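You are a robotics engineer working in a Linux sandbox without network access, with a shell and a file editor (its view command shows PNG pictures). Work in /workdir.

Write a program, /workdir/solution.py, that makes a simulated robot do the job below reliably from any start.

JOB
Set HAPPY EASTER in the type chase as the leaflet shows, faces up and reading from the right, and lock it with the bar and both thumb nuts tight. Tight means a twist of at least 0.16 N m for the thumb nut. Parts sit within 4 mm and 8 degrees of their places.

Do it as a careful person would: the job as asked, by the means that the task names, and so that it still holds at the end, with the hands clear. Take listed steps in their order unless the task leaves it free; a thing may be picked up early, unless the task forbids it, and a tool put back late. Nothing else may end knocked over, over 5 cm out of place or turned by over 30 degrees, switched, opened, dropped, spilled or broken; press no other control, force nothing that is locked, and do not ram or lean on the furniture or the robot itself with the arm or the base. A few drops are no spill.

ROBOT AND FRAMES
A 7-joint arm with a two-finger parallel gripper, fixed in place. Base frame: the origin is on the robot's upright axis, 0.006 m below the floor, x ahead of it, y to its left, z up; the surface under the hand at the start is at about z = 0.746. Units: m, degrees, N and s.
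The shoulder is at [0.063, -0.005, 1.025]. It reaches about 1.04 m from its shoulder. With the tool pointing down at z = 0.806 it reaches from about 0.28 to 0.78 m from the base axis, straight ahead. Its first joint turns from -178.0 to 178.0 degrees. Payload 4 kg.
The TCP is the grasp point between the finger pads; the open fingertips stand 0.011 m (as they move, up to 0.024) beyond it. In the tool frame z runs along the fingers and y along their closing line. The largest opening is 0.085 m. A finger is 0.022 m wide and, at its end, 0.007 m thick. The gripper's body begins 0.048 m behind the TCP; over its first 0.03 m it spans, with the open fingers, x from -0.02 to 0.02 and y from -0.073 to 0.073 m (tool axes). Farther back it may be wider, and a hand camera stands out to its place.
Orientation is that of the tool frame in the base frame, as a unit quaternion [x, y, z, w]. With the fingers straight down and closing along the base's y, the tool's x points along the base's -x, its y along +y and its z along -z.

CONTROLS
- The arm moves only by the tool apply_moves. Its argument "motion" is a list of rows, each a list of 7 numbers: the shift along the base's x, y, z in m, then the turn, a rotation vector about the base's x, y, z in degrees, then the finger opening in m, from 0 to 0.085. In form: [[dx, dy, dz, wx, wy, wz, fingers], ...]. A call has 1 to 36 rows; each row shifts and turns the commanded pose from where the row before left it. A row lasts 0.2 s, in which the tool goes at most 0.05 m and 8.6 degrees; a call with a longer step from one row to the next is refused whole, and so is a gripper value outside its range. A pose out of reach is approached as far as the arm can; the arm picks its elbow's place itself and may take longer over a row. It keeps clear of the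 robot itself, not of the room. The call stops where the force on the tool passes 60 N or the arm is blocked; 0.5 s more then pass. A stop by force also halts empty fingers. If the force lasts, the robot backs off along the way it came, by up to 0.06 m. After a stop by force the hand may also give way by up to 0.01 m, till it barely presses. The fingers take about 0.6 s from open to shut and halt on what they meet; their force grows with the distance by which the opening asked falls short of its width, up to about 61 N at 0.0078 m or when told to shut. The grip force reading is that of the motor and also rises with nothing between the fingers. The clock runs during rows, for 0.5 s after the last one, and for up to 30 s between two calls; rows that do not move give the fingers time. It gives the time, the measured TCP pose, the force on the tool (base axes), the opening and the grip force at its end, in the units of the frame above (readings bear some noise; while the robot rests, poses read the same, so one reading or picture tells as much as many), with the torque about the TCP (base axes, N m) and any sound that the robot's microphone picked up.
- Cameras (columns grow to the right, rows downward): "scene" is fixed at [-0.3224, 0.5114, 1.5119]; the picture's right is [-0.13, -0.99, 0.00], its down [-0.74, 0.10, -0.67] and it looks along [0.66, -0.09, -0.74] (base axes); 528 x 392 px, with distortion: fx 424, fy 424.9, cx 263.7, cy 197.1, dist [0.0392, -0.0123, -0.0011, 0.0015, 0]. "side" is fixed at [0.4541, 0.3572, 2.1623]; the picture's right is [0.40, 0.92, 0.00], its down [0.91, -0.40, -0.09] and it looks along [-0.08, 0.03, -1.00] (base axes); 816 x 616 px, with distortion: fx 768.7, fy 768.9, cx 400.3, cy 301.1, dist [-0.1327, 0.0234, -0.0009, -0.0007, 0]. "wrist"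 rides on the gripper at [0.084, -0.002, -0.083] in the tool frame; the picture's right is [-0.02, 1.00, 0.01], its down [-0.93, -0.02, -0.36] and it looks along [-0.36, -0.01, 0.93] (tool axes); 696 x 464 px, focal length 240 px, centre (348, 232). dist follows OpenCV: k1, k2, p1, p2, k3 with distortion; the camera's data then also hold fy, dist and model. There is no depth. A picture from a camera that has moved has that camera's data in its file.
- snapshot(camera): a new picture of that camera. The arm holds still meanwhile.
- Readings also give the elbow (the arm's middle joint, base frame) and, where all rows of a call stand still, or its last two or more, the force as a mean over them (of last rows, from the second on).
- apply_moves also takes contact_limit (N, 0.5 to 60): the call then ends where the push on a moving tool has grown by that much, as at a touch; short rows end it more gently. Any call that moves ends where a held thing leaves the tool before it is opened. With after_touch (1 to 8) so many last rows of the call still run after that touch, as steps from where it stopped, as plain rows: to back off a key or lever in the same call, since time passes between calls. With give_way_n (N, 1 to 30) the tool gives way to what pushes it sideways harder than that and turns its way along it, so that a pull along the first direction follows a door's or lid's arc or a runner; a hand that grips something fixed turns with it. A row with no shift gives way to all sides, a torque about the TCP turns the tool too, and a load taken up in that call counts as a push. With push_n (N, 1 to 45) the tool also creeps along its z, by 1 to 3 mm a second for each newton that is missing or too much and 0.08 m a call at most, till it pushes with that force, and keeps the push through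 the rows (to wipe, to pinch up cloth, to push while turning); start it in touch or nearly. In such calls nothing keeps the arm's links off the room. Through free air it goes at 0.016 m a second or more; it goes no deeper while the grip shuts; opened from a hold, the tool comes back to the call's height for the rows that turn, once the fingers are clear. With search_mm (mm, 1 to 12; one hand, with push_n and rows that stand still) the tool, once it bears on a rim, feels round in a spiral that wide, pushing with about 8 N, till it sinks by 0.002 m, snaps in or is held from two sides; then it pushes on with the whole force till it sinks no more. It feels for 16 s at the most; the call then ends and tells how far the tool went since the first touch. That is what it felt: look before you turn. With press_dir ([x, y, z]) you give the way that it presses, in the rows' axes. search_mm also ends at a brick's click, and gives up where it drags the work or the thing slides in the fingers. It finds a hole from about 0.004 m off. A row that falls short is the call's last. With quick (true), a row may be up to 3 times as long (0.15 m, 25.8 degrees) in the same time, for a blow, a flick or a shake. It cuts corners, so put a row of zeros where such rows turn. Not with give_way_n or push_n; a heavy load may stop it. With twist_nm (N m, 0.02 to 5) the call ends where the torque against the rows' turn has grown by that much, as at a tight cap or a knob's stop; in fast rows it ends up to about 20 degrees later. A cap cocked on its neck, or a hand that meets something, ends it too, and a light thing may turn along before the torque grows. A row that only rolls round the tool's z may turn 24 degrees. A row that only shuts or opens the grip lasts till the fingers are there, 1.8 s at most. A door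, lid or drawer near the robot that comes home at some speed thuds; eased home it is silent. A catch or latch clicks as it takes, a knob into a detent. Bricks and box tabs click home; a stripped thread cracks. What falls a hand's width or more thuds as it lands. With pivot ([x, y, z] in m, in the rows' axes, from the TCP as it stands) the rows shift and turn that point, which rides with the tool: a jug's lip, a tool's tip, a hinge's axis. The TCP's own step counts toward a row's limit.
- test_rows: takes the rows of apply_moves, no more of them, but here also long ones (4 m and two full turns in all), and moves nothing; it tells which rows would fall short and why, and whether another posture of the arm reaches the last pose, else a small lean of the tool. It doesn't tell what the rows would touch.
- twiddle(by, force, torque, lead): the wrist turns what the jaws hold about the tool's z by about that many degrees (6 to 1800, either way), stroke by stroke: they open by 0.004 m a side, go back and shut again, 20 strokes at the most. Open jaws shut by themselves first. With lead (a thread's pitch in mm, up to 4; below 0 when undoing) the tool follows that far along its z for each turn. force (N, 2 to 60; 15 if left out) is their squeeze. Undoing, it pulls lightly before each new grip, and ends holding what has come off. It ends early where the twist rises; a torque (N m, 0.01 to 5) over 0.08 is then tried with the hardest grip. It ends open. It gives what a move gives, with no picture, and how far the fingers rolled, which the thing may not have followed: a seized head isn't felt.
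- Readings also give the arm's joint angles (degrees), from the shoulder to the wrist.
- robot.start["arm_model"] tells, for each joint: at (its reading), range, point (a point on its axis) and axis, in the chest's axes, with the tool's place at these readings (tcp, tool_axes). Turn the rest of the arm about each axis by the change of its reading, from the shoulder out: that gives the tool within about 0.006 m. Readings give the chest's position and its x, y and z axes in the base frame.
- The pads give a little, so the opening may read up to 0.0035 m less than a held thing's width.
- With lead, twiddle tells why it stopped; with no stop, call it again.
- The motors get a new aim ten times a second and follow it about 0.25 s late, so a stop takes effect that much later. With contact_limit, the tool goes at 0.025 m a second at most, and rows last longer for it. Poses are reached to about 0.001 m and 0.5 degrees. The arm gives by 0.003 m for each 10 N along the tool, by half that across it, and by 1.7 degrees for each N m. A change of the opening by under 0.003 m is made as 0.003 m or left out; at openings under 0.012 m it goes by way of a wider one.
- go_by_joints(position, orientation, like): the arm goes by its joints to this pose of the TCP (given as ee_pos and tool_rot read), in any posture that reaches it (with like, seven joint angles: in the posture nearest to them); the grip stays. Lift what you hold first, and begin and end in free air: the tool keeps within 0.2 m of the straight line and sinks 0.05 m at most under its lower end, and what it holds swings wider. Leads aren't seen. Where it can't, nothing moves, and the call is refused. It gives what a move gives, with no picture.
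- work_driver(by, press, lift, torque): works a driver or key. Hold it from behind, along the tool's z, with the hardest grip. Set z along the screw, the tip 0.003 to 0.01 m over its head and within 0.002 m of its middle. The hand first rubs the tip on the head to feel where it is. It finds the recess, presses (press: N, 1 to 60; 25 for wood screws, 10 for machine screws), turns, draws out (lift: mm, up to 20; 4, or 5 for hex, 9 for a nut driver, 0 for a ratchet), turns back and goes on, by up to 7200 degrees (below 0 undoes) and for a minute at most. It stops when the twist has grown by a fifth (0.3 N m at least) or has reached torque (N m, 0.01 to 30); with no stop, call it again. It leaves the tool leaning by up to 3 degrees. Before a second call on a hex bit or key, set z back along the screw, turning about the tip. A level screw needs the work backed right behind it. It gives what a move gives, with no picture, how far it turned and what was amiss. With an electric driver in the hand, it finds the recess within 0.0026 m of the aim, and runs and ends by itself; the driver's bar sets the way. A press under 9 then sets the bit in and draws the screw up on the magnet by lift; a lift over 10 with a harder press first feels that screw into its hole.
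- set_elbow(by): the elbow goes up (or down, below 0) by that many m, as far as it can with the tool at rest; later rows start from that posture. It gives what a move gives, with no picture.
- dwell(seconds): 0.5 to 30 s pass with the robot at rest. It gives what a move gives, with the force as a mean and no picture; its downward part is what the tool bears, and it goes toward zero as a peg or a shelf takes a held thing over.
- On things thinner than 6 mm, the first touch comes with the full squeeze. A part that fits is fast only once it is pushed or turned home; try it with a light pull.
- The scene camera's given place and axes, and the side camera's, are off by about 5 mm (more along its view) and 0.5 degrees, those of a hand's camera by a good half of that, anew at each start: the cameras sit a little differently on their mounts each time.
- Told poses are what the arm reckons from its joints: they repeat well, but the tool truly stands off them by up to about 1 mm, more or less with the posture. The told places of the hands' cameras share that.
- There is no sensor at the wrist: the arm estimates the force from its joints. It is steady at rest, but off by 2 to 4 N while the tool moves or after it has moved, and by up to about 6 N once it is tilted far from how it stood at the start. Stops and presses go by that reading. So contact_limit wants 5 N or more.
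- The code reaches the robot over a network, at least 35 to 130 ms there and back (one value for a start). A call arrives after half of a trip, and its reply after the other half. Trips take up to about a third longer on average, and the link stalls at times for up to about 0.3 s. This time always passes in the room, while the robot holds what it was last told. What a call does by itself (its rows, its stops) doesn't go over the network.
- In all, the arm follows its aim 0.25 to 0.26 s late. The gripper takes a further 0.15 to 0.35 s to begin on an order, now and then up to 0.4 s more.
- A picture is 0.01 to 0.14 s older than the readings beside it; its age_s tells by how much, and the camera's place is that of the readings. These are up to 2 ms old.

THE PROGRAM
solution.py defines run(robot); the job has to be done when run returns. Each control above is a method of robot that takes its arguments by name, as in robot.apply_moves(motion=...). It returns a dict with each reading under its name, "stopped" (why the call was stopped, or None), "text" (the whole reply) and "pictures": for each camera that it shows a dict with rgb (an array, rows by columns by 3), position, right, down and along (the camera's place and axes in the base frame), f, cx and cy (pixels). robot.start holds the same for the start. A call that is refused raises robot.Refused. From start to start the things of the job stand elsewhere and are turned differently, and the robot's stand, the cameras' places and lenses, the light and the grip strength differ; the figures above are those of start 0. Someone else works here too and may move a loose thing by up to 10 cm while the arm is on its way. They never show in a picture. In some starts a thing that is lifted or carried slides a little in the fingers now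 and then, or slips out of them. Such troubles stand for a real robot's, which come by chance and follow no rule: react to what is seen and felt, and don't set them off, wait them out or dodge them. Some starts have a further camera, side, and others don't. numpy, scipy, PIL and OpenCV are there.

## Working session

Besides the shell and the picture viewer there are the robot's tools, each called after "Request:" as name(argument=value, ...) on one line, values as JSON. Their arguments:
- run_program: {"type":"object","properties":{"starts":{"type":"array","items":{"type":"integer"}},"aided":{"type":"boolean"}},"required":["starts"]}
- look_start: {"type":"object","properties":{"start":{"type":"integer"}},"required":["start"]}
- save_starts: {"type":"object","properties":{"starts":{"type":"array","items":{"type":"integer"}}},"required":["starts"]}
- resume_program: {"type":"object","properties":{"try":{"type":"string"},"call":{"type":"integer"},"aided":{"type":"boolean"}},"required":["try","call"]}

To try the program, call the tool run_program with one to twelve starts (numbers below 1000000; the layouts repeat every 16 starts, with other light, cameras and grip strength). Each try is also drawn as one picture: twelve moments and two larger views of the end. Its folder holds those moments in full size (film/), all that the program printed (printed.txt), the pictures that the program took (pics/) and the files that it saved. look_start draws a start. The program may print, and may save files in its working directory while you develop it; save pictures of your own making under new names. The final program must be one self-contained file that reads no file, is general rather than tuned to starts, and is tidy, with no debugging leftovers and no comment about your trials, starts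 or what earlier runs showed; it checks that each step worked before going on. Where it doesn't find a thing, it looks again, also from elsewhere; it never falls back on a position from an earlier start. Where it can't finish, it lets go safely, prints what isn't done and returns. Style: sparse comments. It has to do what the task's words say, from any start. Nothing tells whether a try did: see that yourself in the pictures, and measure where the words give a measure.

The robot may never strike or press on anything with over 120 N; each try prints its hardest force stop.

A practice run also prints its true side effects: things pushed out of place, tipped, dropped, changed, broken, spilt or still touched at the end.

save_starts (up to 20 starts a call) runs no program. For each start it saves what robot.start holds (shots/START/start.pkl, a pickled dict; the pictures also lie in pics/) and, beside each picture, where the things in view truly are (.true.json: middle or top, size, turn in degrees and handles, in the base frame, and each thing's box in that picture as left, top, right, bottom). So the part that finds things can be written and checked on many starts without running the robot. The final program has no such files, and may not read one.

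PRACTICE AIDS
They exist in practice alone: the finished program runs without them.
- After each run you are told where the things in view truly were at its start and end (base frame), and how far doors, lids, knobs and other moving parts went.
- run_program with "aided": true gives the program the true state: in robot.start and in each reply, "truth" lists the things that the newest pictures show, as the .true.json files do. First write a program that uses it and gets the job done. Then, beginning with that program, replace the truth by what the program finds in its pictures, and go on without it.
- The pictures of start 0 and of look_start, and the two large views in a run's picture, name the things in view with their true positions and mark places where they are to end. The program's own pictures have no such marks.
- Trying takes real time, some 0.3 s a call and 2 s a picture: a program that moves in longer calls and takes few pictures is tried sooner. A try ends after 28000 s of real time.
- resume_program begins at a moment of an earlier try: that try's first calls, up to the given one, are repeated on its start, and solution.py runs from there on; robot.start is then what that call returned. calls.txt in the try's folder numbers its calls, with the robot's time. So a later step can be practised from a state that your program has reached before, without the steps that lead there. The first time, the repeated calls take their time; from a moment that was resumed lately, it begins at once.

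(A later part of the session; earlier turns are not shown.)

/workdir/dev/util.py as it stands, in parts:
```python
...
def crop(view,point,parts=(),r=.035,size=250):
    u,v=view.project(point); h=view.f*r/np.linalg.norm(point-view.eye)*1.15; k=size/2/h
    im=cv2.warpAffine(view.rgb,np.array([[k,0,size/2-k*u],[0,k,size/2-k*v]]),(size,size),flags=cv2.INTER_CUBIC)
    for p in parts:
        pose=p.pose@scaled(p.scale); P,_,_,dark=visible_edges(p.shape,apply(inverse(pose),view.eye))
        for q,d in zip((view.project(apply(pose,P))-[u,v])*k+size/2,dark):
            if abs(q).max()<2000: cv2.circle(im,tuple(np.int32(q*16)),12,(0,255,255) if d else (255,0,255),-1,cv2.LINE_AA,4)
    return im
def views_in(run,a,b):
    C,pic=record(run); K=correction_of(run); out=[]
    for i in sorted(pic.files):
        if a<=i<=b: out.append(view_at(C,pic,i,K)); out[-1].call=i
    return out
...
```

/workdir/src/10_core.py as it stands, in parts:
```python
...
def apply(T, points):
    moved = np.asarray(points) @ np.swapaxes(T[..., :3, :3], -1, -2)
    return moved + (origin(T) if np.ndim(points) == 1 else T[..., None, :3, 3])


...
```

```bash
cd /workdir && cat src/80_look.py
```

```text
# ---------------------------------------------------------------- looking

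SIGHT_LINES = np.array([Z] + [apply(turn(Z, side) @ turn(Y, slant), Z) for slant in (18, 36, 52) for side in range(0, 360, 40)])
SLANTS = angle_between(SIGHT_LINES, Z)
WORK_AREA = 0.58  # the hand stays this near the chase, since plain walls don't show on the map
CLEAR = 0.038  # over the table: above any part that lies on a board


class Scout:
    """Moves the hand's camera about and keeps track of where things are.

    Loose parts have their poses in the base frame, seated ones in the chase's and the held one in the tool's.
    """

    def __init__(self, arm, azimuth):
        self.arm, self.azimuth = arm, azimuth
        self.terrain = self.chase = self.held = self.lost_at = None
        self.loose, self.stock, self.seated, self.views = [], [], [], []

    def in_hand(self):
        return [self.held.at(self.arm.pose @ self.held.pose)] if self.held else []

    def placed(self, seat):
        return seat.at(self.chase.pose @ seat.pose)

    def parts(self):
        return self.loose + [self.placed(seat) for seat in self.seated]

    def counts(self):
        sure = [part for part in self.loose if part.share > SURE]
        return collections.Counter(part.kind for part in sure + self.seated + self.in_hand())

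    def missing(self):
        return NEEDED - self.counts()

    def doubtful(self):
        """Loose parts that match poorly, or whose kind turns up too often."""
        surplus = self.counts() - EXPECTED
        return [part for part in self.loose if part.share <= SURE or surplus[part.kind]]

    def unread(self):
        return [part for part in self.doubtful() if part.kind == "block" or part.kind in FACES and part.tilt > 5]

    def on_chase(self):
        return [part for part in self.loose if pick(footprints([self.chase], 4), cell_of(part.centre))]

    def airspace(self):
        heights = self.terrain.heights([self.chase, *self.parts()])
        return np.maximum(cv2.dilate(heights, disc(3)) + 4 * MM, self.terrain.table + CLEAR)

    def hand_and_load(self):
        extra = apply(self.held.pose, surface(self.held.box, 6 * MM)) if self.held else hand_points(self.arm.opening)[::3]
        return np.vstack([hand_points(self.arm.width), extra])

    def above(self, pose, least=0.0):
        """A hand pose raised till the hand and its load are clear of the parts."""
        return raised(pose, max(self.terrain.table + CLEAR + 2 * MM - apply(pose, self.hand_and_load())[:, 2].min(), least))

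    def way_to(self, stance):
        """A route for the hand; the berth round tall things narrows if it begins or ends within it."""
        heights, points = self.airspace(), self.hand_and_load()
        low, ends = np.minimum(heights, self.terrain.table + TALL + 4 * MM), raised(from_stance([self.arm.stance, stance]), 0.03)
        for _ in range(6):
            if clearance(heights, ends, points).min() < 0:
                heights = np.maximum(cv2.erode(heights, disc(1)), low)
        return route(self.arm.stance, stance, heights, points)

    def travel(self, pose):
        if self.arm.cramped or self.arm.joints[5] < 0:
            self.go_home()
        self.arm.mind_elbow()
        self.arm.go(self.way_to(to_stance(pose)), rest=2)

    def go_home(self):
        """Rise high over the table and take up the usual posture there."""
        arm, home = self.arm, np.array([self.azimuth, 0.4, ROOT[2] + 0.12, 0, 3, 0])
        for _ in range(4):
            with contextlib.suppress(Mishap):
                if self.chase:
                    arm.go(self.way_to(np.r_[home[:3], arm.stance[3] - arm.joints[6], home[4:]]))
                else:
                    arm.glide(raised(arm.aim, home[2] - arm.stance[2]), 0.04)
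                break
        if self.chase and arm.stance[2] < ROOT[2]:
            raise NoRoom("the hand can't get up into free air")
        arm.square_up(home)

    def overview(self, offset=0):
        """Pictures from three arcs high over the table."""
        arm, views = self.arm, []
        sweep = np.linspace(self.azimuth - 60 - offset, min(self.azimuth + 60 + offset, LEFTMOST), 21)
        arm.opening = OPEN
        self.go_home()
        for stance in ([(a, 0.35, ROOT[2] + 0.12, 0, 3, 0) for a in sweep[::2]]
                       + [(a, 0.5, ROOT[2] + 0.085, 0, 19, 0) for a in sweep[::-2]]
                       + [(a, 0.52, ROOT[2] + 0.12, 0, 45, 0) for a in sweep[1::2]]):
            with contextlib.suppress(Mishap):
                arm.sweep(stance)
                views.append(arm.look())
        return views

    def look_at(self, target, line_cost, reach=0.14, width=0.03, twists=around(150, 30), leans=(0, 18, 34)):
        """A picture of a point from the handiest place; line_cost rates each of the SIGHT_LINES."""
        arm = self.arm
        twist, lean, line, far = lattice(twists, leans, np.arange(len(SIGHT_LINES)), (1, 1.25, 1.6, 2.1, 2.8)).T
        sight = SIGHT_LINES[np.int32(line)]
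        poses = from_stance(vector(bearing(target - ROOT), 0, 0, twist, lean, 0))
        poses[:, :3, 3] = target + sight * (reach * far)[:, None] - poses[:, :3, :3] @ origin(arm.mount)
        room = cv2.distanceTransform(np.pad(arm.sample.free, 1), cv2.DIST_L2, 3)
        room = pick(room, arm.sample.project(apply(inverse(poses @ arm.mount), target), np.eye(4)))
        cost = line_cost[np.int32(line)] + effort(arm.stance, to_stance(poses)) + 35 * far + abs(lean) / 10
        fit = reachable(poses) & (room > arm.sample.f * width / (reach * far)) & np.isfinite(cost)
        fit &= abs(wrap(to_stance(poses)[:, 0] - self.azimuth)) < 80
        if not self.held:
            arm.opening = OPEN
        heights, points = cv2.dilate(self.airspace(), disc(4)) + 2 * MM, self.hand_and_load()
        for i in sorted(np.flatnonzero(fit), key=cost.__getitem__):
            beam = target + np.outer(np.linspace(0.04, reach * far[i], 20), sight[i])
            if (clearance(heights, poses[i:i + 1], points)[0] > 0
                    and np.all(beam[:, 2] > self.terrain.table + pick(self.terrain.rise, cell_of(beam)) - 0.02)):
                self.travel(poses[i])
                self.views.append(arm.look())
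                return self.views[-1]
        raise Mishap("there is no place to look from")

    def look_around(self, point):
        """Pictures of a point's surroundings from several sides."""
        self.views = []
        for side in turn(Z, bearing(point - ROOT) + np.arange(0, 360, 72))[:, :3, 0]:
            with contextlib.suppress(Mishap):
                self.look_at(point, angle_between(SIGHT_LINES, Z + side / 3), 0.24, 0.09)
        if not self.views:
            raise Mishap("there is no place to look from")
        return list(self.views)

    def survey(self):
        for offset in (0, 8, -15):
            views = self.overview(offset)
            table, rise = measure_clutter(views)
            self.chase = find_chase(views, table)
            if not self.chase:
                continue
            self.terrain = Terrain(table, np.maximum(rise, 0.28 * (range_from(self.chase.centre) > WORK_AREA)))
            if self.calibrate(views):
                self.terrain.account_for(self.chase)
                self.take_stock(views, self.chase.centre, 0.8)
                self.terrain.map_ground(mosaic(views, self.terrain.table + 5 * MM), self.chase, self.loose)
                self.stock = list(self.loose)
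                return
        raise Mishap("the chase was not found")

    def calibrate(self, views):
        """Find how the camera truly sits on the hand, from pictures of the chase with the hand turned every way."""
        def place(state, view):
            return nudged(chase.pose, state) @ scaled(chase.scale + state[6] / 100), view.told @ nudged(np.eye(4), state[7:])

        chase, self.views = self.chase, []
        for twist, leans in ((0, (0, 15)), (75, (-28, -15)), (150, (0,)), (150, (25, 15)), (0, (-25, -15)),
                             (-75, (0,)), (-150, (-30, -15)), (-150, (0,))):
            with contextlib.suppress(Mishap):
                self.look_at(origin(chase.pose), abs(SLANTS - 25) / 3, 0.17, 0.045, twist + around(15, 15), leans)
        sightings = [(chase.shape, view, view.free, place) for view in self.views + views_on(chase.centre, views, 12)]
        state, share, _ = fit_edges(sightings, [4, 4, 8, 0.05, 0.05, 1, 2, 3, 3, 5, 0.3, 0.3, 0.3], (14, 10, 8, 6, 4, 3, 2, 2, 1.5))
        if share < 0.6:
            return False
        self.arm.correction = nudged(np.eye(4), state[7:])
        self.chase = Part("chase", nudged(chase.pose, state), float(np.mean(chase.scale)) + state[6] / 100).levelled()
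        self.terrain.table = origin(self.chase.pose)[2] - PLATE * MM
        for view in self.views + views:
            view.correct(self.arm.correction)
        return True

    def see_chase(self, views, others=()):
        """Follow the chase; returns how well the pictures show it."""
        seen = found_again(self.chase, views, [3, 3, 0.3, 0, 0, 1], [*self.parts(), *self.in_hand(), *others])
        if seen:
            self.chase = seen.at(raised(seen.pose, 0.3 * (self.terrain.table + PLATE * MM - origin(seen.pose)[2])))
        return seen.share if seen else 0

    def find_chase_again(self):
        """Look for the chase all round its last place; returns the pictures."""
        last, views = self.chase, self.look_around(self.chase.centre)
        if self.see_chase(views) > 0.65:
            return views
        offsets, small = lattice(around(114, 3), around(114, 3), [0]) * MM, [view.halved for view in views[::2]]
        self.chase = best_of(last.turned(yaw).slid(small, offsets) for yaw in around(45, 3))[0]
        if not self.see_chase(views):
            self.chase = last
            raise Mishap("the chase is out of sight")
        return views

    def in_place(self, seat, views):
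        part, others = self.placed(seat), [self.placed(other) for other in self.seated if other is not seat]
        views = views_on(part.centre, views, 3) or views
        near = part.slid(views, lattice(around(3, 0.5), around(1, 0.5), [0]) * MM @ part.pose[:3, :3].T)
        seen = found_again(near, views, [1, 1, 0.5, 2, 2, 2], others)
        return (seen is not None and distance(seen.pose, part.pose) < 2.8 * MM and swing(seen.pose, part.pose) < 5.5
                and abs(seen.outline() - part.outline())[:, 2].max() < 2.3 * MM + part.size[0] / 90)

    def examine_all(self, spots, sure):
        """Examine some spots while parts are missing, the first so many of them thoroughly."""
        for i, spot in enumerate(spots):
            if (EXPECTED if i < sure else NEEDED) - self.counts() and not pick(footprints(self.loose, 3), cell_of(spot)):
                with contextlib.suppress(Mishap):
                    self.examine(spot, i < sure)

    def examine(self, middle, thorough=True):
        """Look closely at a place, and add the part that lies there to the loose ones."""
        part = self.identify(middle, thorough)
        if part is None or any(np.linalg.norm(part.centre - other.centre) < 12 * MM for other in self.parts()):
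            return False
        if part.kind == "S" and part.tilt < 5:
            views = [self.look_at(part.centre, 3 * SLANTS, 0.1, 0.02, side * np.arange(20, 160, 20), (-20, 0, 18, 34))
                     for side in (1, -1)]
            if np.mean([turned_round(part.fitted([view], [1, 1, 0, 0, 0, 1]), view) for view in views]) > 0.5:
                part.pose = part.turned(180).pose
        self.loose.append(part)
        self.terrain.account_for(part)
        return True

    def identify(self, middle, thorough):
        """The best match for what lies at a place; kinds that are accounted for already count a little less."""
        def rating(part):
            return part.share - 0.08 * (part.kind != "block" and not wanted[part.kind])

        found, wanted = [], EXPECTED - self.counts()
        for matches in self.matches(middle, thorough):
            found = sorted([*found, *filter(self.terrain.bears, matches)], key=rating)[-1:]
            if found and rating(found[0]) > SURE:
                break
        return found[0] if found and found[0].share > (LIKELY if thorough else SURE) else None

    def matches(self, middle, thorough):
        """What may lie at a place, in batches that take ever more looking."""
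        views = [view for view in views_on(middle, self.views, 3) if np.linalg.norm(view.eye - middle) < 0.19]
        if all(angle_between(view.eye - middle, Z) > 28 for view in views):
            views.append(self.look_at(middle, SLANTS / 2, 0.125))
        if all(angle_between(view.eye - middle, views[-1].eye - middle) < 20 for view in views):
            views.append(self.look_at(middle, 2 * np.maximum(33 - angle_between(SIGHT_LINES, views[-1].eye - middle), 0)))
        known = (views, self.chase.scale, self.parts())
        yield read_block(middle, [Z], *known)
        yield [read_nut(middle, *known), *read_block(middle, SIGHT_LINES[1:], *known)]
        body = read_plain_block(middle, *known)
        if body.share < SURE and (beside := read_plain_block(middle, *known, reach=24)).share > SURE:
            body = beside  # what stood out may have been its shadow
        if body.share < LIKELY and not thorough:
            return
        middle = body.centre if body.share > LIKELY else middle
        for side in sorted(body.sides()[[0, 1, 3, 4]], key=lambda side: -dot(side, views[-1].eye - middle)):
            if not facing(views, middle, side * 0.8):
                with contextlib.suppress(Mishap):
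                    slant = angle_between(SIGHT_LINES, side)
                    views.append(self.look_at(middle, np.where(slant < 56, slant, np.inf), leans=(-20, 0, 18, 34)))
            yield read_block(middle, [side, unit(side + Z / 2)], *known)
        body = read_plain_block(middle, *known, tilts=around(45, 15))
        sides, face = sorted(body.sides(), key=lambda side: -side[2]), inked_side(body, views)
        yield [read_nut(middle, *known, reach=20), *read_block(body.centre, sides, *known)]
        if face is None:
            unseen = [side for side in sides if not facing(views, body.centre, side)]
            yield [body.facing_along(sides[-1] if len(unseen) == 1 else sides[0])]
        elif body.share > LIKELY:
            body = body.facing_along(face)
            yield [judged(Part(kind, body.pose @ way, self.chase.scale), 2, views, self.parts())
                   for kind in FACES for way in turn(Z, range(0, 360, 90))]
            yield [body]

    def take_stock(self, views, centre, reach):
        """Examine what stands out in some pictures round a point."""
        terrain = self.terrain
        in_reach = (range_from(ROOT) > 0.22) & (range_from(ROOT) < 0.93) & (range_from(MAST) > 0.11)
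        open_ground = (cv2.medianBlur(np.uint8(terrain.rise > 0), 31) == 0) & in_reach
        interest = np.clip(2.3 * (1 - range_from(centre) / reach), 0, 1) * open_ground
        if self.missing()["bar"] and (bar := find_bar(views, terrain.table, self.chase.scale, interest)):
            self.loose.append(bar)
            terrain.account_for(bar)
        strength = small_things(views, terrain.table + np.array([0.021, 0.029])) * interest
        cells = peaks(strength, 6, 0.7)
        cells = cells[~pick(footprints([self.chase, *self.parts()], 3), cells)]
        clear = min(np.sum(pick(strength, cells) > 1.8), self.missing().total() + 2)
        spots = point_of(cells[:clear + 6], terrain.table + 0.015)
        spots[:clear] = spots[np.argsort(bearing(spots[:clear] - ROOT))]
        self.examine_all(spots, clear)

    def search(self, views, centre, reach, doubtful=()):
        """Forget the loose parts that are in doubt or no longer where they were, and take stock again."""
        gone = []
        for part in [part for part in self.loose if np.linalg.norm(part.centre - centre) < reach]:
            near, others = views_on(part.centre, views, 4), [other for other in self.parts() if other is not part]
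            if part in doubtful or near and part.fitted(near, [1, 1, 1, 1, 1, 2], (3, 2, 1.5), others).share < 0.45:
                self.loose.remove(part)
                gone += [part.centre] * (part.kind != "bar")
        self.take_stock(views, centre, reach)
        self.examine_all(gone, len(gone))

    def search_chase(self):
        """Examine what lies in, on or beside the chase and does not belong there."""
        views, known = self.find_chase_again(), list(self.loose)
        if self.missing()["bar"]:
            self.take_stock(views, self.chase.centre, 0.1)
            return
        heights = self.terrain.heights([self.chase, *self.parts()])
        cells = peaks(strays(views, self.chase, heights, self.terrain.mat), 5, 6)[:4]
        spots = point_of(cells, pick(cv2.blur(heights, (7, 7)), cells) + 13 * MM)
        on_top = [self.placed(seat).centre + 21 * MM * Z for seat in self.seated if seat.kind in FACES and not self.in_place(seat, views)]
        self.examine_all([*spots[:1], *on_top, *spots[1:]], len(on_top) + 2)
        if not self.missing():
            self.loose = [part for part in self.loose if part.share > SURE or part in known]

    def find(self, kind):
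        """What to take next for a kind: whatever fell on the chase, the kind's parts, or else blocks that could not be read.

        Those that have lain unread from the start may be spare ones, so they are taken only when a new search is in vain.
        """
        if self.lost_at is not None:
            point, count, self.lost_at = np.r_[self.lost_at[:2], self.terrain.table + 0.015], len(self.loose), None
            searches = [lambda: self.search(self.look_around(point), point, 0.22), self.search_chase]
            for search in searches[::-1] if pick(footprints([self.chase], 20), cell_of(point)) else searches:
                if len(self.loose) <= count:
                    search()
        for again in (False, True):
            if again:
                self.views = []
                self.search(self.overview(), self.chase.centre, 0.9, self.doubtful())
            same = [part for part in self.loose if part.kind == kind]
            unread = [part for part in self.unread() if kind in FACES and (again or part.share > SURE and part not in self.stock)]
            found = self.on_chase() or [part for part in same if part.share > SURE] or same * again or unread
            if found:
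                return sorted(found, key=lambda part: np.linalg.norm(part.centre - self.chase.centre))
        self.lost_at = self.chase.centre
        raise Mishap("it was not found")
```

```bash
cd /workdir && sed -n 95,250p src/70_find.py; cat dev/ident.py; cat dev/pic.py; cat dev/st.py
```

```text
@functools.lru_cache(None)
def face_templates():
    """Every face at every ten degrees in 1 mm pixels: its name, its pattern and its extent."""
    names, patterns, masks = list(itertools.product(FACES, range(0, 360, 10))), [], []
    for kind, yaw in names:
        def drawn(loops):
            canvas = np.zeros((31 * 8, 31 * 8), np.float32)
            cv2.fillPoly(canvas, [np.int32(loop @ turn(Z, -yaw)[:2, :2] * 8 + 124) for loop in loops], 1)
            return cv2.GaussianBlur(cv2.resize(canvas, (31, 31), interpolation=cv2.INTER_AREA), (0, 0), 0.6).ravel()

        dark, mask = drawn(face_loops(kind)), drawn([rectangle(WIDTHS[kind] / 2, DEPTH / 2)]) > 0.5
        patterns.append(unit((dark[mask].mean() - dark) * mask))
        masks.append(mask)
    return names, np.float32(patterns).T, np.float32(masks).T


def face_guesses(middle, normal, view, scale):
    """Blocks whose face may be the one that looks along a normal near a point."""
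    names, patterns, masks = face_templates()
    plane, steps = shift(middle + normal * 11 * MM) @ turning(Z, normal), np.array([0.96, 1.04, 1.12]) * scale * MM
    patches = [cv2.resize(view.rectified(view.rgb, plane, 2 * 55, step / 2), (55, 55), interpolation=cv2.INTER_AREA) for step in steps]
    patches = np.log(np.float32(patches)[..., 0] + 20)
    windows = np.lib.stride_tricks.sliding_window_view(patches - patches.mean(), (1, 31, 31)).reshape(-1, 31 * 31)
    spread = windows ** 2 @ masks - (windows @ masks) ** 2 / masks.sum(0)
    scores = windows @ patterns / np.sqrt(np.maximum(spread, 0) + 2)
    best = scores.max(0).reshape(len(FACES), -1)
    best = (best * (best >= np.roll(best, 1, 1)) * (best >= np.roll(best, -1, 1))).ravel()
    for i in np.argsort(-best)[:8]:
        zoom, row, column = np.unravel_index(scores[:, i].argmax(), (len(steps), 25, 25))
        pose = plane @ shift(vector(column - 12, row - 12, 0) * steps[zoom] - TYPE_HIGH * MM * scale * Z) @ turn(Z, names[i][1])
        guess = Part(names[i][0], pose, scale)
        guess.share = best[i]
        yield guess, view


def face_likeness(block, view):
    """The part of the block's pattern of dark and light that the picture's colours bear out."""
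    plane = block.pose @ scaled(block.scale) @ shift(0, 0, TYPE_HIGH * MM)
    eye = apply(inverse(plane), view.eye)
    relief = eye[:2] / max(eye[2], 0.02) * (TYPE_HIGH - SHOULDER)
    dark, extent = np.zeros((2, 360, 360), np.float32)
    for depth in np.linspace(0, 1, 6):
        cv2.fillPoly(dark, [np.int32((loop + relief * depth) * 10 + 180) for loop in face_loops(block.kind)], 1)
    cv2.fillPoly(extent, [np.int32((rectangle(WIDTHS[block.kind] / 2 - 0.5, 11.3) + relief) * 10 + 180)], 1)
    dark, extent = (cv2.resize(a, (120, 120), interpolation=cv2.INTER_AREA) for a in (dark, extent))
    inside = (extent > 0.5) & (view.rectified(view.free, plane, 120, 0.3 * MM) > 0)
    if inside.sum() < 1500:
        return 0.0
    wanted = cv2.GaussianBlur(dark, (0, 0), 0.6 * np.linalg.norm(eye) / view.f / (0.3 * MM))[inside]
    colours = view.rectified(view.rgb, plane, 120, 0.3 * MM)[inside] + 10.0
    terms = np.c_[np.log(colours), colours / 100, np.ones(len(wanted))]
    left = wanted - terms @ np.linalg.lstsq(terms, wanted, rcond=None)[0]
    return (1 - left.var() / wanted.var()) * (np.cov(wanted, colours[:, 0])[0, 1] < 0)


def turned_round(block, view):
    """For a face that is nearly the same upside down: 0 if it stands as supposed, 1 if the other way round."""
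    face = block.shape[1]
    place = block.pose @ scaled(block.scale) @ shift(0, 0, face.high)
    rim, out = np.pad([face.rim, face.along[:, ::-1] * [1, -1]], ((0, 0), (0, 0), (0, 1)))
    pixels = view.project(apply(place, rim))
    normals = view.project(apply(place, rim + out * MM)) - pixels
    offsets, strengths = nearest_edges(view.rgb, pixels, unit(normals), np.ones(len(rim), bool), 3)
    other = [cv2.pointPolygonTest(np.float32(-face_loops(block.kind)[0]), point / MM, True) for point in face.rim]
    terms = np.c_[other, out[:, :2], np.cross(rim, out)[:, 2], dot(rim, out), np.ones(len(rim))] * strengths[:, None]
    return np.linalg.lstsq(terms, offsets * strengths / np.linalg.norm(normals, axis=1), rcond=None)[0][0]


def facing(views, point, normal):
    """The views that see a face well, the best first."""
    scores = [(dot(unit(view.eye - point), normal), np.linalg.norm(view.eye - point), view) for view in views]
    return [view for square, _, view in sorted(scores, key=lambda s: -s[0] ** 3 / s[1]) if square > 0.52]


def settled(part, views, others):
    """The part fitted once more, as lying level if it nearly does."""
    if swing(part.pose, part.levelled().pose) > 5:
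        return part
    return part.levelled().fitted(views, [1, 1, 1, 0, 0, 2], (3, 2, 1.5), others)


def judged(guess, lean, views, others):
    """A block fitted from a guess, and rated by its edges and its face; spare ones may be of another size."""
    spread = [2, 2, 2, lean, lean, 6, 5 * (guess.kind not in NEEDED)]
    block = settled(guess.fitted(views, spread, (5, 4, 3, 2, 1.5), others), views, others)
    likeness = [face_likeness(block, view) for view in facing(views, block.centre, block.pose[:3, 2])[:2]]
    block.share = (block.share + 2 * np.mean(likeness or [0])) / 3
    return block


def read_block(middle, normals, views, scale, others):
    """Matches for a block near a point, with its face along one of some normals."""
    guesses = [guess for normal in normals for view in facing(views, middle, normal)[:1]
               for guess in face_guesses(middle, normal, view, scale)]
    for guess, view in sorted(guesses, key=lambda g: -g[0].share)[:6 + len(normals) // 3]:
        sight = unit(apply(guess.pose, guess.size * Z) - view.eye)
        yield judged(guess.slid(views, np.outer(around(14, 1) * MM, sight)), 4 if len(normals) == 1 else 12, views, others)


def inked_side(body, views):
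    """The side of a plain block that does not look like wood, if one is in sight."""
    seen = []
    for side, half in zip(body.sides(), np.tile(body.size / 2, 2)):
        for view in facing(views, body.centre, 1.5 * side)[:1]:
            patch = view.rectified(view.rgb, shift(body.centre + side * half) @ turning(Z, side), 12, 0.8 * MM)
            seen.append((np.percentile(np.log(patch + 8.0) @ [1.25, 0, -1], 30), side))
    seen.sort(key=lambda entry: entry[0])
    return seen[0][1] if len(seen) > 1 and seen[0][0] < seen[1][0] - 0.3 else None


def search_body(middle, bodies, spread, views, others, reach):
    """The best match within some mm of a point among some plain bodies, each turned in its own way."""
    offsets = lattice(around(reach, 2), around(reach, 2), around(7.5, 2.5)) * MM
    for other in others:
        offsets = offsets[(np.linalg.norm(middle + offsets - other.centre, axis=1) > 12 * MM) | (abs(offsets).max(1) < 11 * MM)]
    small = [view.halved for view in views]
    guesses = [body.at(shift(middle - body.centre) @ body.pose).slid(small, offsets) for body in bodies]
    return best_of([guess.fitted(views, spread, (6, 5, 4, 3, 2, 1.5), others) for guess in best_of(guesses, 6)])[0]


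def read_nut(middle, views, scale, others, reach=10):
    ways = [turn(X, 0), turn(X, 180), *(turn(Z, yaw) @ turn(X, tilt) for yaw in range(0, 360, 15) for tilt in (70, 90))]
    nut = search_body(middle, [Part("nut", way, scale) for way in ways], [2, 2, 2, 8, 8, 8], views, others, reach)
    return settled(nut, views, others)


def read_plain_block(middle, views, scale, others, reach=10, tilts=(0,)):
    """The best match for a block whose face is not in sight."""
    sizes = np.array([(DEPTH, SHOULDER, 18), (SHOULDER, 18, DEPTH), (18, DEPTH, TYPE_HIGH)]) / SIZES["block"] * scale
    bodies = [Part("block", way @ turn(X, tilt), size) for size in sizes for way in turn(Z, range(0, 180, 10)) for tilt in tilts]
    slack = 6 * (len(tilts) > 1)
    return settled(search_body(middle, bodies, [2, 2, 2, slack, slack, 6, 6, 6, 6], views, others, reach), views, others)


def found_again(part, views, spread, others, axes=np.eye(4)):
    """The part fitted anew, or None if the pictures don't show it there."""
    seen = part.fitted(views, spread, (6, 4, 3, 2, 1.5), others, axes)
    if part.size[0] > 0.1:
        along = seen.slid(views, np.outer(around(110, 1) * MM, seen.pose[:3, 0]))
        seen = best_of([seen, along.fitted(views, spread, (3, 2, 1.5), others, axes)])[0]
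    showing = facing(views, seen.centre, seen.pose[:3, 2]) if part.kind in FACES else []
    likeness = max([face_likeness(seen, view) for view in showing] or [1])
    return seen if seen.share > 0.42 and likeness > 0.4 else None


def seen_in_hand(part, view):
    """Where a held part is now: about where it was, unless it has clearly slid between the pads."""
    sight, closing = unit(part.centre - view.eye), view.hand[:3, 1]
    across = unit(np.cross(closing, sight))
    offsets = lattice(around(12, 0.5), around(6, 3)) * MM @ [across, sight]
    guesses = [part.at(about(part.centre, turn(closing, angle)) @ part.pose).slid([view], offsets) for angle in around(40, 4)]
    still, *others = (guess.fitted([view], [1, 0.4, 0.4, 0.2, 2, 0.6], (4, 3, 2, 1.5), axes=view.hand)
                      for guess in [part, *best_of(guesses, 4)])
    slid = best_of(others)[0]
    change = abs(dot(slid.centre - still.centre, across)) / MM + swing(slid.pose, still.pose) / 6 + distance(slid.pose, still.pose) / (8 * MM)
    return slid if change > 1.7 and slid.share > still.share + 0.1 else still
"""python3 -m dev.ident RUN call... : redo an identify on the recorded views"""
from dev.replay import *
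import re
def cases(run):
    L=open(f'/workdir/runs/{run}/log.txt').read().split('\n'); prev=0; out={}
    for l in L:
        m=re.match(r'\[(\d+)\]\s+identify \[(.*?)\] (\w+) -> (.*)',l)
        if m: out[int(m[1])+sum(int(k)==int(m[1]) for k in out)/10]=(prev,np.array(m[2].split(),float)*MM,m[3]=='True',m[4])
        m=re.match(r'\[(\d+)\]',l)
        if m and '!!' not in l: prev=int(m[1])
    cal=[l for l in L if 'calibrate' in l and 'True' in l][0]
    z=float(re.search(r'chase\(\S+ \S+ (\S+)',cal)[1]); sc=float(re.findall(r'[\d.]+',cal)[-1])
    return out,(z-PLATE)*MM,sc
def redo(run,call,cs=None):
    cs,table,sc=cs or cases(run); prev,mid,th,was=cs[call]
    V=views_in(run,prev-8,call); new=[v for v in V if v.call>prev]
    j=Scout(None,0); j.terrain=Terrain(table,None); j.chase=Part('chase',np.eye(4),sc); j.views=[v for v in V if v.call<=prev and v.opening>.07]
    def look_at(*a,**k):
        if not new: raise Mishap('no more')
        j.views.append(new.pop(0)); return j.views[-1]
    j.look_at=look_at
    try: p=j.identify(mid,th)
    except Mishap: p=None
    return p,mid,[v for v in j.views+new if v.sees(mid)][-6:],was,sc,table
if __name__=='__main__':
    ims=[]; run=None
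    for a in sys.argv[1:]:
        if 'start' in a: run=a; continue
        p,mid,V,was,sc,table=redo(run,float(a))
        print(a,'was',was,'now',p and (p.kind,np.round(origin(p.pose)/MM,1),round(float(p.tilt)),round(float(p.share),2),np.round(p.scale/sc,3)),'table',round(table/MM,1))
        ims+=[crop(v,p.centre if p else mid,[p] if p else [],.022,190) for v in V]+[np.zeros((190,190,3),np.uint8)]*(6-len(V))
    grid(ims,6,'v/a.jpg')
from dev.util import *
C,pic=record(sys.argv[1]); ims=[]
for a in sys.argv[2:]:
    i=max(k for k in pic.files if k<=int(a)); im=pic(i)['rgb']; cv2.putText(im,str(i),(5,455),0,.7,(255,255,0),2); ims.append(im)
grid(ims,min(2,len(ims)),'/workdir/v/a.jpg')
"""state_of(run, call) -> Compositor without a robot; map_of(job) -> picture"""
from dev.util import *
import zlib,types
def state_of(run,call):
    S=pickle.load(open(f'/workdir/runs/{run}/states.pkl','rb'))
    s=pickle.loads(zlib.decompress([x for x in S if x[0]<=call][-1][1]))
    arm=Arm.__new__(Arm); vars(arm).update(s['arm']); C,pic=record(run); arm.sample=view_at(C,pic,sorted(pic.files)[1])
    j=Compositor(arm,s['azimuth']); j.terrain=Terrain.__new__(Terrain); vars(j.terrain).update(s['terrain'])
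    j.chase,j.loose=Part(*s['chase']),[Part(*p) for p in s['loose']]; j.seated=[Part(*p) for p in s['seated']]; j.held=s['held'] and Part(*s['held'])
    return j
def window(im,c,r,size):
    x,y=np.int32(cell_of(c)); r=int(r/CELL); k=size/2/r
    return cv2.warpAffine(im,np.array([[k,0,size/2-k*x],[0,-k,size/2+k*y]]),(size,size),flags=cv2.INTER_NEAREST)
def coloured(h,top=.3): return cv2.applyColorMap(np.uint8(np.clip(h/top,0,1)**.6*255),cv2.COLORMAP_TURBO)[...,::-1].copy()
```

```bash
cd /workdir && cat src/30_fit.py src/65_terrain.py; cat dev/util.py
```

```text
# ---------------------------------------------------------------- fitting shapes to edges

class Prism:
    """Closed outlines (mm, the inside on their left) drawn out between two heights."""

    def __init__(self, loops, low, high, dark=False, step=2.0):
        self.low, self.high, self.dark = low * MM, high * MM, dark
        rim, along, posts, before, after = [], [], [], [], []
        for loop in loops:
            loop = np.array(loop, float)
            sides = np.roll(loop, -1, 0) - loop
            for corner, side, last in zip(loop, sides, np.roll(sides, 1, 0)):
                count = max(1, int(np.linalg.norm(side) / step + 0.3))
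                rim += [corner + side * (i + 0.75) / (count + 0.5) for i in range(count)]
                along += [unit(side)] * count
                for z in np.arange(low + 2, high - 1.9, step):
                    posts.append([*corner, z])
                    before.append(unit(last))
                    after.append(unit(side))
        self.rim, self.along = np.array(rim) * MM, np.array(along)
        self.posts = np.reshape(posts, (-1, 3)) * MM
        self.before, self.after = np.reshape(before, (-1, 2)), np.reshape(after, (-1, 2))
        self.origin = np.min(loops[0], axis=0) - 1
        self.plan = np.zeros(np.int32(np.ptp(loops[0], axis=0) * 5 + 10)[::-1], np.uint8)
        cv2.fillPoly(self.plan, [np.int32(np.round((loop - self.origin) * 5)) for loop in loops], 1)

    def contains(self, points):
        inside = (points[..., 2] > self.low) & (points[..., 2] < self.high)
        inside[inside] = pick(self.plan, (points[inside][:, :2] / MM - self.origin) * 5) > 0
        return inside

    def edges(self, eye):
        """Points on the edges that face an eye, their directions, and which way the open air lies."""
        def outward(along):
            return np.c_[along[:, 1], -along[:, 0], np.zeros(len(along))]

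        count = len(self.rim)
        flat, side, up = np.c_[self.along, np.zeros(count)], outward(self.along), np.tile(Z, (count, 1))
        points = np.vstack([np.c_[self.rim, [self.high] * count], np.c_[self.rim, [self.low] * count], self.posts])
        along = np.vstack([flat, flat, np.tile(Z, (len(self.posts), 1))])
        first, second = np.vstack([side, side, outward(self.before)]), np.vstack([up, -up, outward(self.after)])
        sight = unit(eye - points)
        a, b = np.sum(first * sight, 1), np.sum(second * sight, 1)
        keep = a * b < 0
        if not self.dark and self.high - self.low > 5 * MM:
            keep |= (np.minimum(a, b) > 0.15) & (np.sum(first * second, 1) < 0.5)
        return points[keep], along[keep], unit(first + second)[keep]


def rectangle(x, y):
    return np.array([(-x, -y), (x, -y), (x, y), (-x, y)])


def circle(radius, x=0.0, count=24):
    angles = np.arange(count) * 2 * np.pi / count
    return np.c_[x + radius * np.cos(angles), radius * np.sin(angles)]


SIGHT_STEPS = np.array([0.3, 1, 2, 3, 4.5, 6, 8, 11, 14, 18, 23, 29, 36, 45]) * MM


def visible_edges(shape, eye):
    found = [prism.edges(eye) for prism in shape]
    points, along, air = (np.vstack(column) for column in zip(*found))
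    dark = np.concatenate([[prism.dark] * len(edges[0]) for prism, edges in zip(shape, found)]) > 0
    lines = (points + air * 0.4 * MM)[:, None] + unit(eye - points)[:, None] * SIGHT_STEPS[:, None]
    lines[..., 2] += np.where(air[:, 2:] < 0, 0.3 * MM, 0)
    clear = ~np.any([prism.contains(lines).any(1) for prism in shape], 0)
    return points[clear], along[clear], air[clear], dark[clear]


def nearest_edges(image, pixels, normals, dark, reach):
    """Offset along each normal to the best edge within reach, and that edge's strength."""
    steps = np.arange(-reach - 1.5, reach + 1.6, 0.5)
    sideways = normals[:, ::-1] * [1, -1]
    profile = 0
    for side in (-1.2, 0, 1.2):
        grid = (pixels + side * sideways)[:, None] + normals[:, None] * steps[:, None]
        profile += tones(cv2.remap(image, np.float32(grid), None, cv2.INTER_LINEAR, borderMode=cv2.BORDER_REPLICATE))
    slope = (profile[:, 3:] - profile[:, :-3]) / 4.5
    steps = (steps[3:] + steps[:-3]) / 2
    wrong_way = dark[:, None] & (slope[..., 0] < 0) & (slope.sum(2) < 0)
    strength = np.linalg.norm(slope, axis=2) * np.where(wrong_way, 0.05, 1)
    left, middle, right = strength[:, :-2], strength[:, 1:-1], strength[:, 2:]
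    peak = (middle >= left) & (middle > right)
    best = np.argmax(peak * np.sqrt(middle) * np.exp(-(steps[1:-1] / reach) ** 2), 1)
    left, middle, right, peak = (a[np.arange(len(best)), best] for a in (left, middle, right, peak))
    fraction = np.clip((right - left) / np.maximum(4 * middle - 2 * left - 2 * right, 1e-6), -1, 1)
    return steps[best + 1] + 0.5 * fraction, middle * peak


def fit_edges(sightings, spread, reaches):
    """Fit parameters of known spread so that shapes lie on the pictures' edges.

    A sighting is (shape, view, mask, place); place(parameters, view) gives the shape's and the camera's pose.
    Returns the parameters, the share of edge points that found an edge, and their number.
    """
    spread = np.array(spread, float)
    state, free = np.zeros(len(spread)), np.flatnonzero(spread)
    share, count = 0.0, 0
    for reach in reaches:
        rows, offsets, strengths = [], [], []
        for shape, view, mask, place in sightings:
            def pixels_of(points, state):
                pose, camera = place(state, view)
                return view.project(apply(pose, points), camera)

            pose, camera = place(state, view)
            points, along, air, dark = visible_edges(shape, apply(inverse(pose), camera[:3, 3]))
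            pixels = pixels_of(points, state)
            seen = pick(mask[4:-4, 4:-4], pixels - 4) > 0
            if seen.sum() < 6:
                continue
            points, along, air, dark, pixels = (a[seen] for a in (points, along, air, dark, pixels))
            normals = unit(pixels_of(points + along * MM, state) - pixels)[:, ::-1] * [1, -1]
            normals[np.sum(normals * (pixels_of(points + air * MM, state) - pixels), 1) < 0] *= -1
            offset, strength = nearest_edges(view.rgb, pixels, normals, dark, reach)
            moved = [pixels_of(points, state + 0.01 * step) - pixels for step in np.diag(spread)[free]]
            rows.append(np.sum(np.array(moved) * normals, 2).T * 100)
            offsets.append(offset)
            strengths.append(strength)
        if not rows:
            return state, 0.0, 0
        rows, offsets, strengths = np.vstack(rows), np.concatenate(offsets), np.concatenate(strengths)
        step = np.zeros(len(free))
        for width in (reach, reach / 2, reach / 4, reach / 4):
            weight = strengths ** 2 / (strengths ** 2 + 16) / (1 + ((offsets - rows @ step) / width) ** 2) ** 2
            weighted = rows.T * weight / max(1, reach / 2) ** 2
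            step = np.linalg.solve(weighted @ rows + np.eye(len(free)), weighted @ offsets - state[free] / spread[free])
        state[free] += step * spread[free]
        hit = (np.abs(offsets - rows @ step) < 0.8) & (strengths > 2.5)
        share, count = hit.mean(), hit.sum()
    return state, share, count


def edge_scores(shape, pose, offsets, view):
    """How well the shape lies on edges, from -1 to 1, for each of many shifts of its pose."""
    points, along, _, _ = visible_edges(shape, apply(inverse(pose), view.eye))
    points, ahead = apply(pose, points), apply(pose, points + along * MM)
    u, v = unit(view.project(ahead) - view.project(points)).T
    pixels = view.project(points + offsets[:, None])
    match = np.sum(pick(view.grain, pixels) * np.c_[v * v - u * u, -2 * u * v], 2)
    return np.sum(match * pick(view.free, pixels), 1) / (127 * len(points) + 1)


def stamp(image, points, value, grow=0):
    """Raise a map to a value under the outline of some points, grown by some cells."""
    hull = cv2.convexHull(np.int32(np.round(np.clip(cell_of(points), 0, GRID - 1))))
    (x0, y0), (x1, y1) = np.maximum(hull.min(0)[0] - grow, 0), hull.max(0)[0] + grow + 1
    patch = image[y0:y1, x0:x1]
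    mask = cv2.dilate(cv2.fillConvexPoly(np.zeros(patch.shape, np.uint8), np.int32(hull - (x0, y0)), 1), disc(grow)) > 0
    patch[mask] = np.maximum(patch[mask], value)
    return image


def footprints(parts, grow):
    image = np.zeros((GRID, GRID), np.uint8)
    for part in parts:
        stamp(image, part.outline(), 1, grow)
    return image > 0


def range_from(point):
    return np.linalg.norm(np.moveaxis(np.indices((GRID, GRID))[::-1], 0, 2) - cell_of(point), axis=2) * CELL


def clearance(heights, poses, points):
    """For each pose, how far some points that ride with it stay above a map."""
    gaps = [np.zeros(0)]
    for first in range(0, len(poses), 200):
        moved = apply(np.asarray(poses[first:first + 200]), points)
        gaps.append(np.min(moved[..., 2] - pick(heights, cell_of(moved)), 1))
    return np.concatenate(gaps)


def route(start, goal, heights, points):
    """Hand poses from one stance to another: as low and direct as keeps some points of the hand above a map."""
    plans = []
    for lift, radius, early, slanting in itertools.product((0, 0.006, 0.014, 0.025, 0.045, 0.08, 0.13, 0.2, 0.3),
                                                           (None, 0.62, 0.54, 0.46, 0.38, 0.32), (None, True, False), (False, True)):
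        stops = np.array([start, start, start, start, goal, goal, goal, goal])
        stops[1:-1, 2] = max(start[2], goal[2]) + lift
        if slanting:
            stops[[1, -2], 2] = stops[[0, -1], 2] + min(lift, 0.02)
        if radius:
            stops[2:-2, 1] = radius
        if early is not None:
            stops[3:5, 3:] = (goal if early else start)[3:]
        plans.append((effort(stops[:-1], stops[1:]).sum() + 150 * lift, stops))
    for _, stops in sorted(plans, key=lambda plan: plan[0]):
        legs = [np.linspace(a, b, 2 + int(effort(a, b)))[1:] for a, b in zip(stops[1:-2], stops[2:-1]) if np.any(a != b)]
        way = np.vstack([stops[1], *legs])
        poses, begun = from_stance(np.vstack([way, (way[1:] + way[:-1]) / 2])), int(way[0, 2] == start[2])
        stretch, least, bend, _ = posture(poses[begun:])
        if (np.all((stretch > 0.252) & (stretch < 0.728) & (least > 6) & (bend < 114))
                and clearance(heights, poses, points[::7]).min() > 0 and clearance(heights, poses, points).min() > 0):
            return from_stance(np.vstack([way[begun:], goal]))
    raise NoRoom("there is no clear way for the hand")


TALL, BERTH = 0.06, 6  # so many cells are kept free round tall things


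class Terrain:
    """The table with its mat and boards, and whatever else stands on it."""

    def __init__(self, table, rise):
        self.table, self.rise, self.berth = table, rise, BERTH
        self.mat, self.boards = np.zeros((2, GRID, GRID), np.uint8)

    def map_ground(self, colours, chase, parts):
        near, shades = range_from(chase.centre), tones(100 * np.log(colours + 40))
        beside = footprints([chase], 25) & ~footprints([chase], 10)
        mat = np.linalg.norm((shades - np.median(shades[beside], 0)) * [0.3, 1, 1], axis=2) < 16
        self.mat = cv2.medianBlur(np.uint8(mat & (near < 0.33)), 7)
        warmth = colours[..., 0] - colours[..., 2] + 0.3 * colours[..., 1]
        plain, wood = np.percentile(warmth[(near < 0.42) & (self.mat == 0) & (self.rise < 0.03)], [15, 85])
        boards = np.uint8((warmth > (plain + wood) / 2) & ~footprints([chase, *parts], 2))
        closed = cv2.morphologyEx(cv2.morphologyEx(boards, cv2.MORPH_OPEN, disc(3)), cv2.MORPH_CLOSE, disc(10))
        self.boards = closed & cv2.dilate(cv2.erode(closed, disc(12)), disc(18))

    def bears(self, part):
        return -2.5 * MM < apply(part.pose, part.rim())[:, 2].min() - self.table < 0.033

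    def account_for(self, part):
        self.rise[footprints([part], 12) & (self.rise < TALL)] = 0

    def heights(self, parts):
        tall = cv2.dilate(np.float32((self.rise > TALL) * (self.rise + self.berth * CELL)), disc(self.berth))
        heights = np.float32(self.table + np.max([self.rise, tall, cv2.dilate(self.boards, disc(1)) * BOARD * MM], 0))
        for points in (apply(part.pose, corners(box)) for part in parts for box in part.boxes()):
            stamp(heights, points, points[:, 2].max())
        return heights

    def free_places(self, parts):
        """Points on the mat, and how much room there is round each."""
        room = cv2.distanceTransform(self.mat * (~footprints(parts, 2) & (self.rise < 0.03)), cv2.DIST_L2, 3) * CELL
        room[abs(range_from(ROOT) - 0.49) > 0.15] = 0
        cells, rooms = [], []
        while room.max() > 0.02 and len(cells) < 12:
            cells.append(np.int32(np.unravel_index(room.argmax(), room.shape)[::-1]))
            rooms.append(room.max())
            cv2.circle(room, cells[-1], 20, 0, -1)
        if not cells:
            raise Mishap("there is no free place on the mat")
        return point_of(cells, self.table), np.array(rooms)
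import os
os.environ['OMP_NUM_THREADS']=os.environ['OPENBLAS_NUM_THREADS']='1'
import sys,glob,os,time,json,pickle; sys.path.insert(0,'/workdir')
for _f in sorted(glob.glob('/workdir/src/*.py')): exec(compile(open(_f).read(),_f,'exec'))
import geo
from geo import grid,zoom,loadpic,truth,start
np.set_printoptions(precision=4,suppress=True,linewidth=170)
def mount_of(s):
    st=start(s); H=shift(st['ee_pos']); H[:3,:3]=Rotation.from_quat(st['tool_rot']).as_matrix()
    return inverse(H)@View(st['pictures']['wrist']).told
def views_of(run,s):
    M=mount_of(s); out=[]
    for f in sorted(glob.glob(f'/workdir/runs/{run}_start{s}/pics/*wrist.png'))[1:]:
        p=loadpic(f); out.append(View(p,View(p).told@inverse(M)))
    return out
def true_pose(t):
    return shift(*t['centre'][:2],t['foot_top_z'][0])@turn(Z,t['yaw'])
def draw(view,items,k=1,im=None):
    im=cv2.resize(view.rgb,None,fx=k,fy=k,interpolation=cv2.INTER_CUBIC) if im is None else im
    for shape,pose in items:
        P,_,_,dark=visible_edges(shape,apply(np.linalg.inv(pose),view.eye))
        for q,d in zip(view.project(apply(pose,P)),dark):
            if abs(q).max()<2000: cv2.circle(im,tuple(np.int32(((q+.5)*k-.5)*16)),12,(0,255,255) if d else (255,0,255),-1,cv2.LINE_AA,4)
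    return im
def record(run):
    """calls of a run, and pic(i) -> picture dict of call i"""
    d=run if '/' in run else '/workdir/runs/'+run
    C=pickle.load(open(d+'/calls.pkl','rb'))
    F=sorted(glob.glob(d+'/pics/*wrist.png'),key=lambda f:int(os.path.basename(f).split('_')[0]))
    files=dict(zip([i for i,c in enumerate(C) if 'wrist' in c[2]['pictures']],F))
    def pic(i): return dict(C[i][2]['pictures']['wrist'],rgb=cv2.imread(files[i])[:,:,::-1].copy())
    pic.files=files
    return C,pic
def kind_of(n): return n.split()[1].upper() if "letter" in n else n.split()[0] if "ornament" in n else n.split()[1]
SURVEYS={7:'013',18:'014',21:'014',24:'014',25:'015',26:'015',28:'015',31:'015',16:'016',27:'016'}
def hand_of(c):
    H=shift(c['ee_pos']); H[:3,:3]=Rotation.from_quat(c['tool_rot']).as_matrix(); return H
def survey(s,corrected=True):
    """overview views, calibration views, close views, (table, rise)"""
    r=f'{SURVEYS[s]}_start{s}'; C,pic=record(r)
    V=[view_at(C,pic,i) for i in sorted(pic.files)[2:]]
    f=f'/workdir/runs/{r}/clutter.pkl'
    if not os.path.exists(f): pickle.dump(measure_clutter(V[:22]),open(f,'wb'))
    if corrected:
        l=[l for l in open(f'/workdir/runs/{r}/log.txt') if ' cal ' in l][0]
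        K=nudged(np.eye(4),np.array(l.split('[')[2].split(']')[0].split(),float))
        for v in V: v.correct(K)
    return V[:22],V[22:30],V[30:],pickle.load(open(f,'rb'))
def plan_view(im,s,k=.62):
    ch=[t for t in truth(s) if 'chase' in t['name']][0]
    M=cv2.getRotationMatrix2D((550,550),bearing(np.array(ch['centre'])-ROOT)-90,1)
    return cv2.resize(cv2.warpAffine(im,M,(GRID,GRID))[::-1][40:500,130:970],None,fx=k,fy=k,interpolation=cv2.INTER_AREA)
def view_at(C,pic,i,K=np.eye(4)):
    c=[c[2] for c in C[:i+1] if 'ee_pos' in c[2]][-1]
    return View(pic(i),hand_of(c),c['width'],K)
def overview_of(run):
    C,pic=record(run); V=[view_at(C,pic,i) for i in sorted(pic.files)[2:24]]
    f=f'/workdir/runs/{run}/clutter.pkl'
    if not os.path.exists(f): pickle.dump(measure_clutter(V),open(f,'wb'))
    return V,*pickle.load(open(f,'rb'))
def correction_of(run): return pickle.load(open(f'/workdir/runs/{run}/fits.pkl','rb'))[1]
def crop(view,point,parts=(),r=.035,size=250):
    u,v=view.project(point); h=view.f*r/np.linalg.norm(point-view.eye)*1.15; k=size/2/h
    im=cv2.warpAffine(view.rgb,np.array([[k,0,size/2-k*u],[0,k,size/2-k*v]]),(size,size),flags=cv2.INTER_CUBIC)
    for p in parts:
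        pose=p.pose@scaled(p.scale); P,_,_,dark=visible_edges(p.shape,apply(inverse(pose),view.eye))
        for q,d in zip((view.project(apply(pose,P))-[u,v])*k+size/2,dark):
            if abs(q).max()<2000: cv2.circle(im,tuple(np.int32(q*16)),12,(0,255,255) if d else (255,0,255),-1,cv2.LINE_AA,4)
    return im
def views_in(run,a,b):
    C,pic=record(run); K=correction_of(run); out=[]
    for i in sorted(pic.files):
        if a<=i<=b: out.append(view_at(C,pic,i,K)); out[-1].call=i
    return out
LAYOUTS=['022_start128','024_start17','023_start18','026_start19','026_start20','023_start21','026_start22','020_start119','020_start120','020_start121','026_start26',*['022_start%d'%s for s in range(123,128)]]
```

```bash
cd /workdir && python3 -m dev.ident 039_start70004 768 876; cp v/a.jpg v/b.jpg; python3 - <<'EOF'
from dev.util import *
V=views_in('039_start70004',908,914)
ims=[crop(V[0],np.array([.5986,.2466,.75]),r=.035,size=380)]+[crop(v,apply(v.hand,[0,0,.012]),r=.035,size=380) for v in V[1:3]]
a=cv2.imread('v/b.jpg')[...,::-1]
cv2.imwrite('v/a.jpg',np.vstack([a[:,:1140],np.hstack(ims)])[...,::-1])
EOF
grep -n "calibrate" runs/039_start70004/log.txt | cut -c1-200; grep -h "identify.*nut(" runs/03[29]_*/log.txt | sed -E 's/.*nut\(\S+ \S+ //; s/yaw \S+ //' | awk '{print $3,$4}' | sort | uniq -c | tr '\n' ';'
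```

```text
768 was nut(598.6 246.6 758.8 yaw 0.8 tilt 180.0) s0.66  now ('nut', array([598.6, 246.6, 758.8]), 180, 0.65, np.float64(1.0)) table 731.8
876 was nut(598.6 246.6 731.0 yaw -0.0 tilt 0.0) s0.65  now ('nut', array([598.4, 246.5, 758.7]), 180, 0.62, np.float64(1.0)) table 731.8
6:[86]   calibrate  -> True (array([ 0.84,  1.81,  4.6 ,  0.11,  0.11, -0.34]), 'chase(434.0 377.5 737.7 yaw -52.5 tilt 0.0) s0.00', np.float64(0.9281490790337552))
      1 0.0) s0.65;      1 0.0) s0.72;      1 0.0) s0.73;      2 0.0) s0.75;      1 0.0) s0.76;      1 0.0) s0.78;      3 0.0) s0.79;      1 0.0) s0.81;      4 0.0) s0.82;      5 0.0) s0.83;      3 0.0) s0.84;      2 0.0) s0.85;      2 0.0) s0.86;      2 0.0) s0.87;      1 0.0) s0.88;      4 0.0) s0.89;      1 0.0) s0.90;      1 0.0) s0.92;      2 0.0) s0.93;      2 0.0) s0.94;      1 180.0) s0.66;
```

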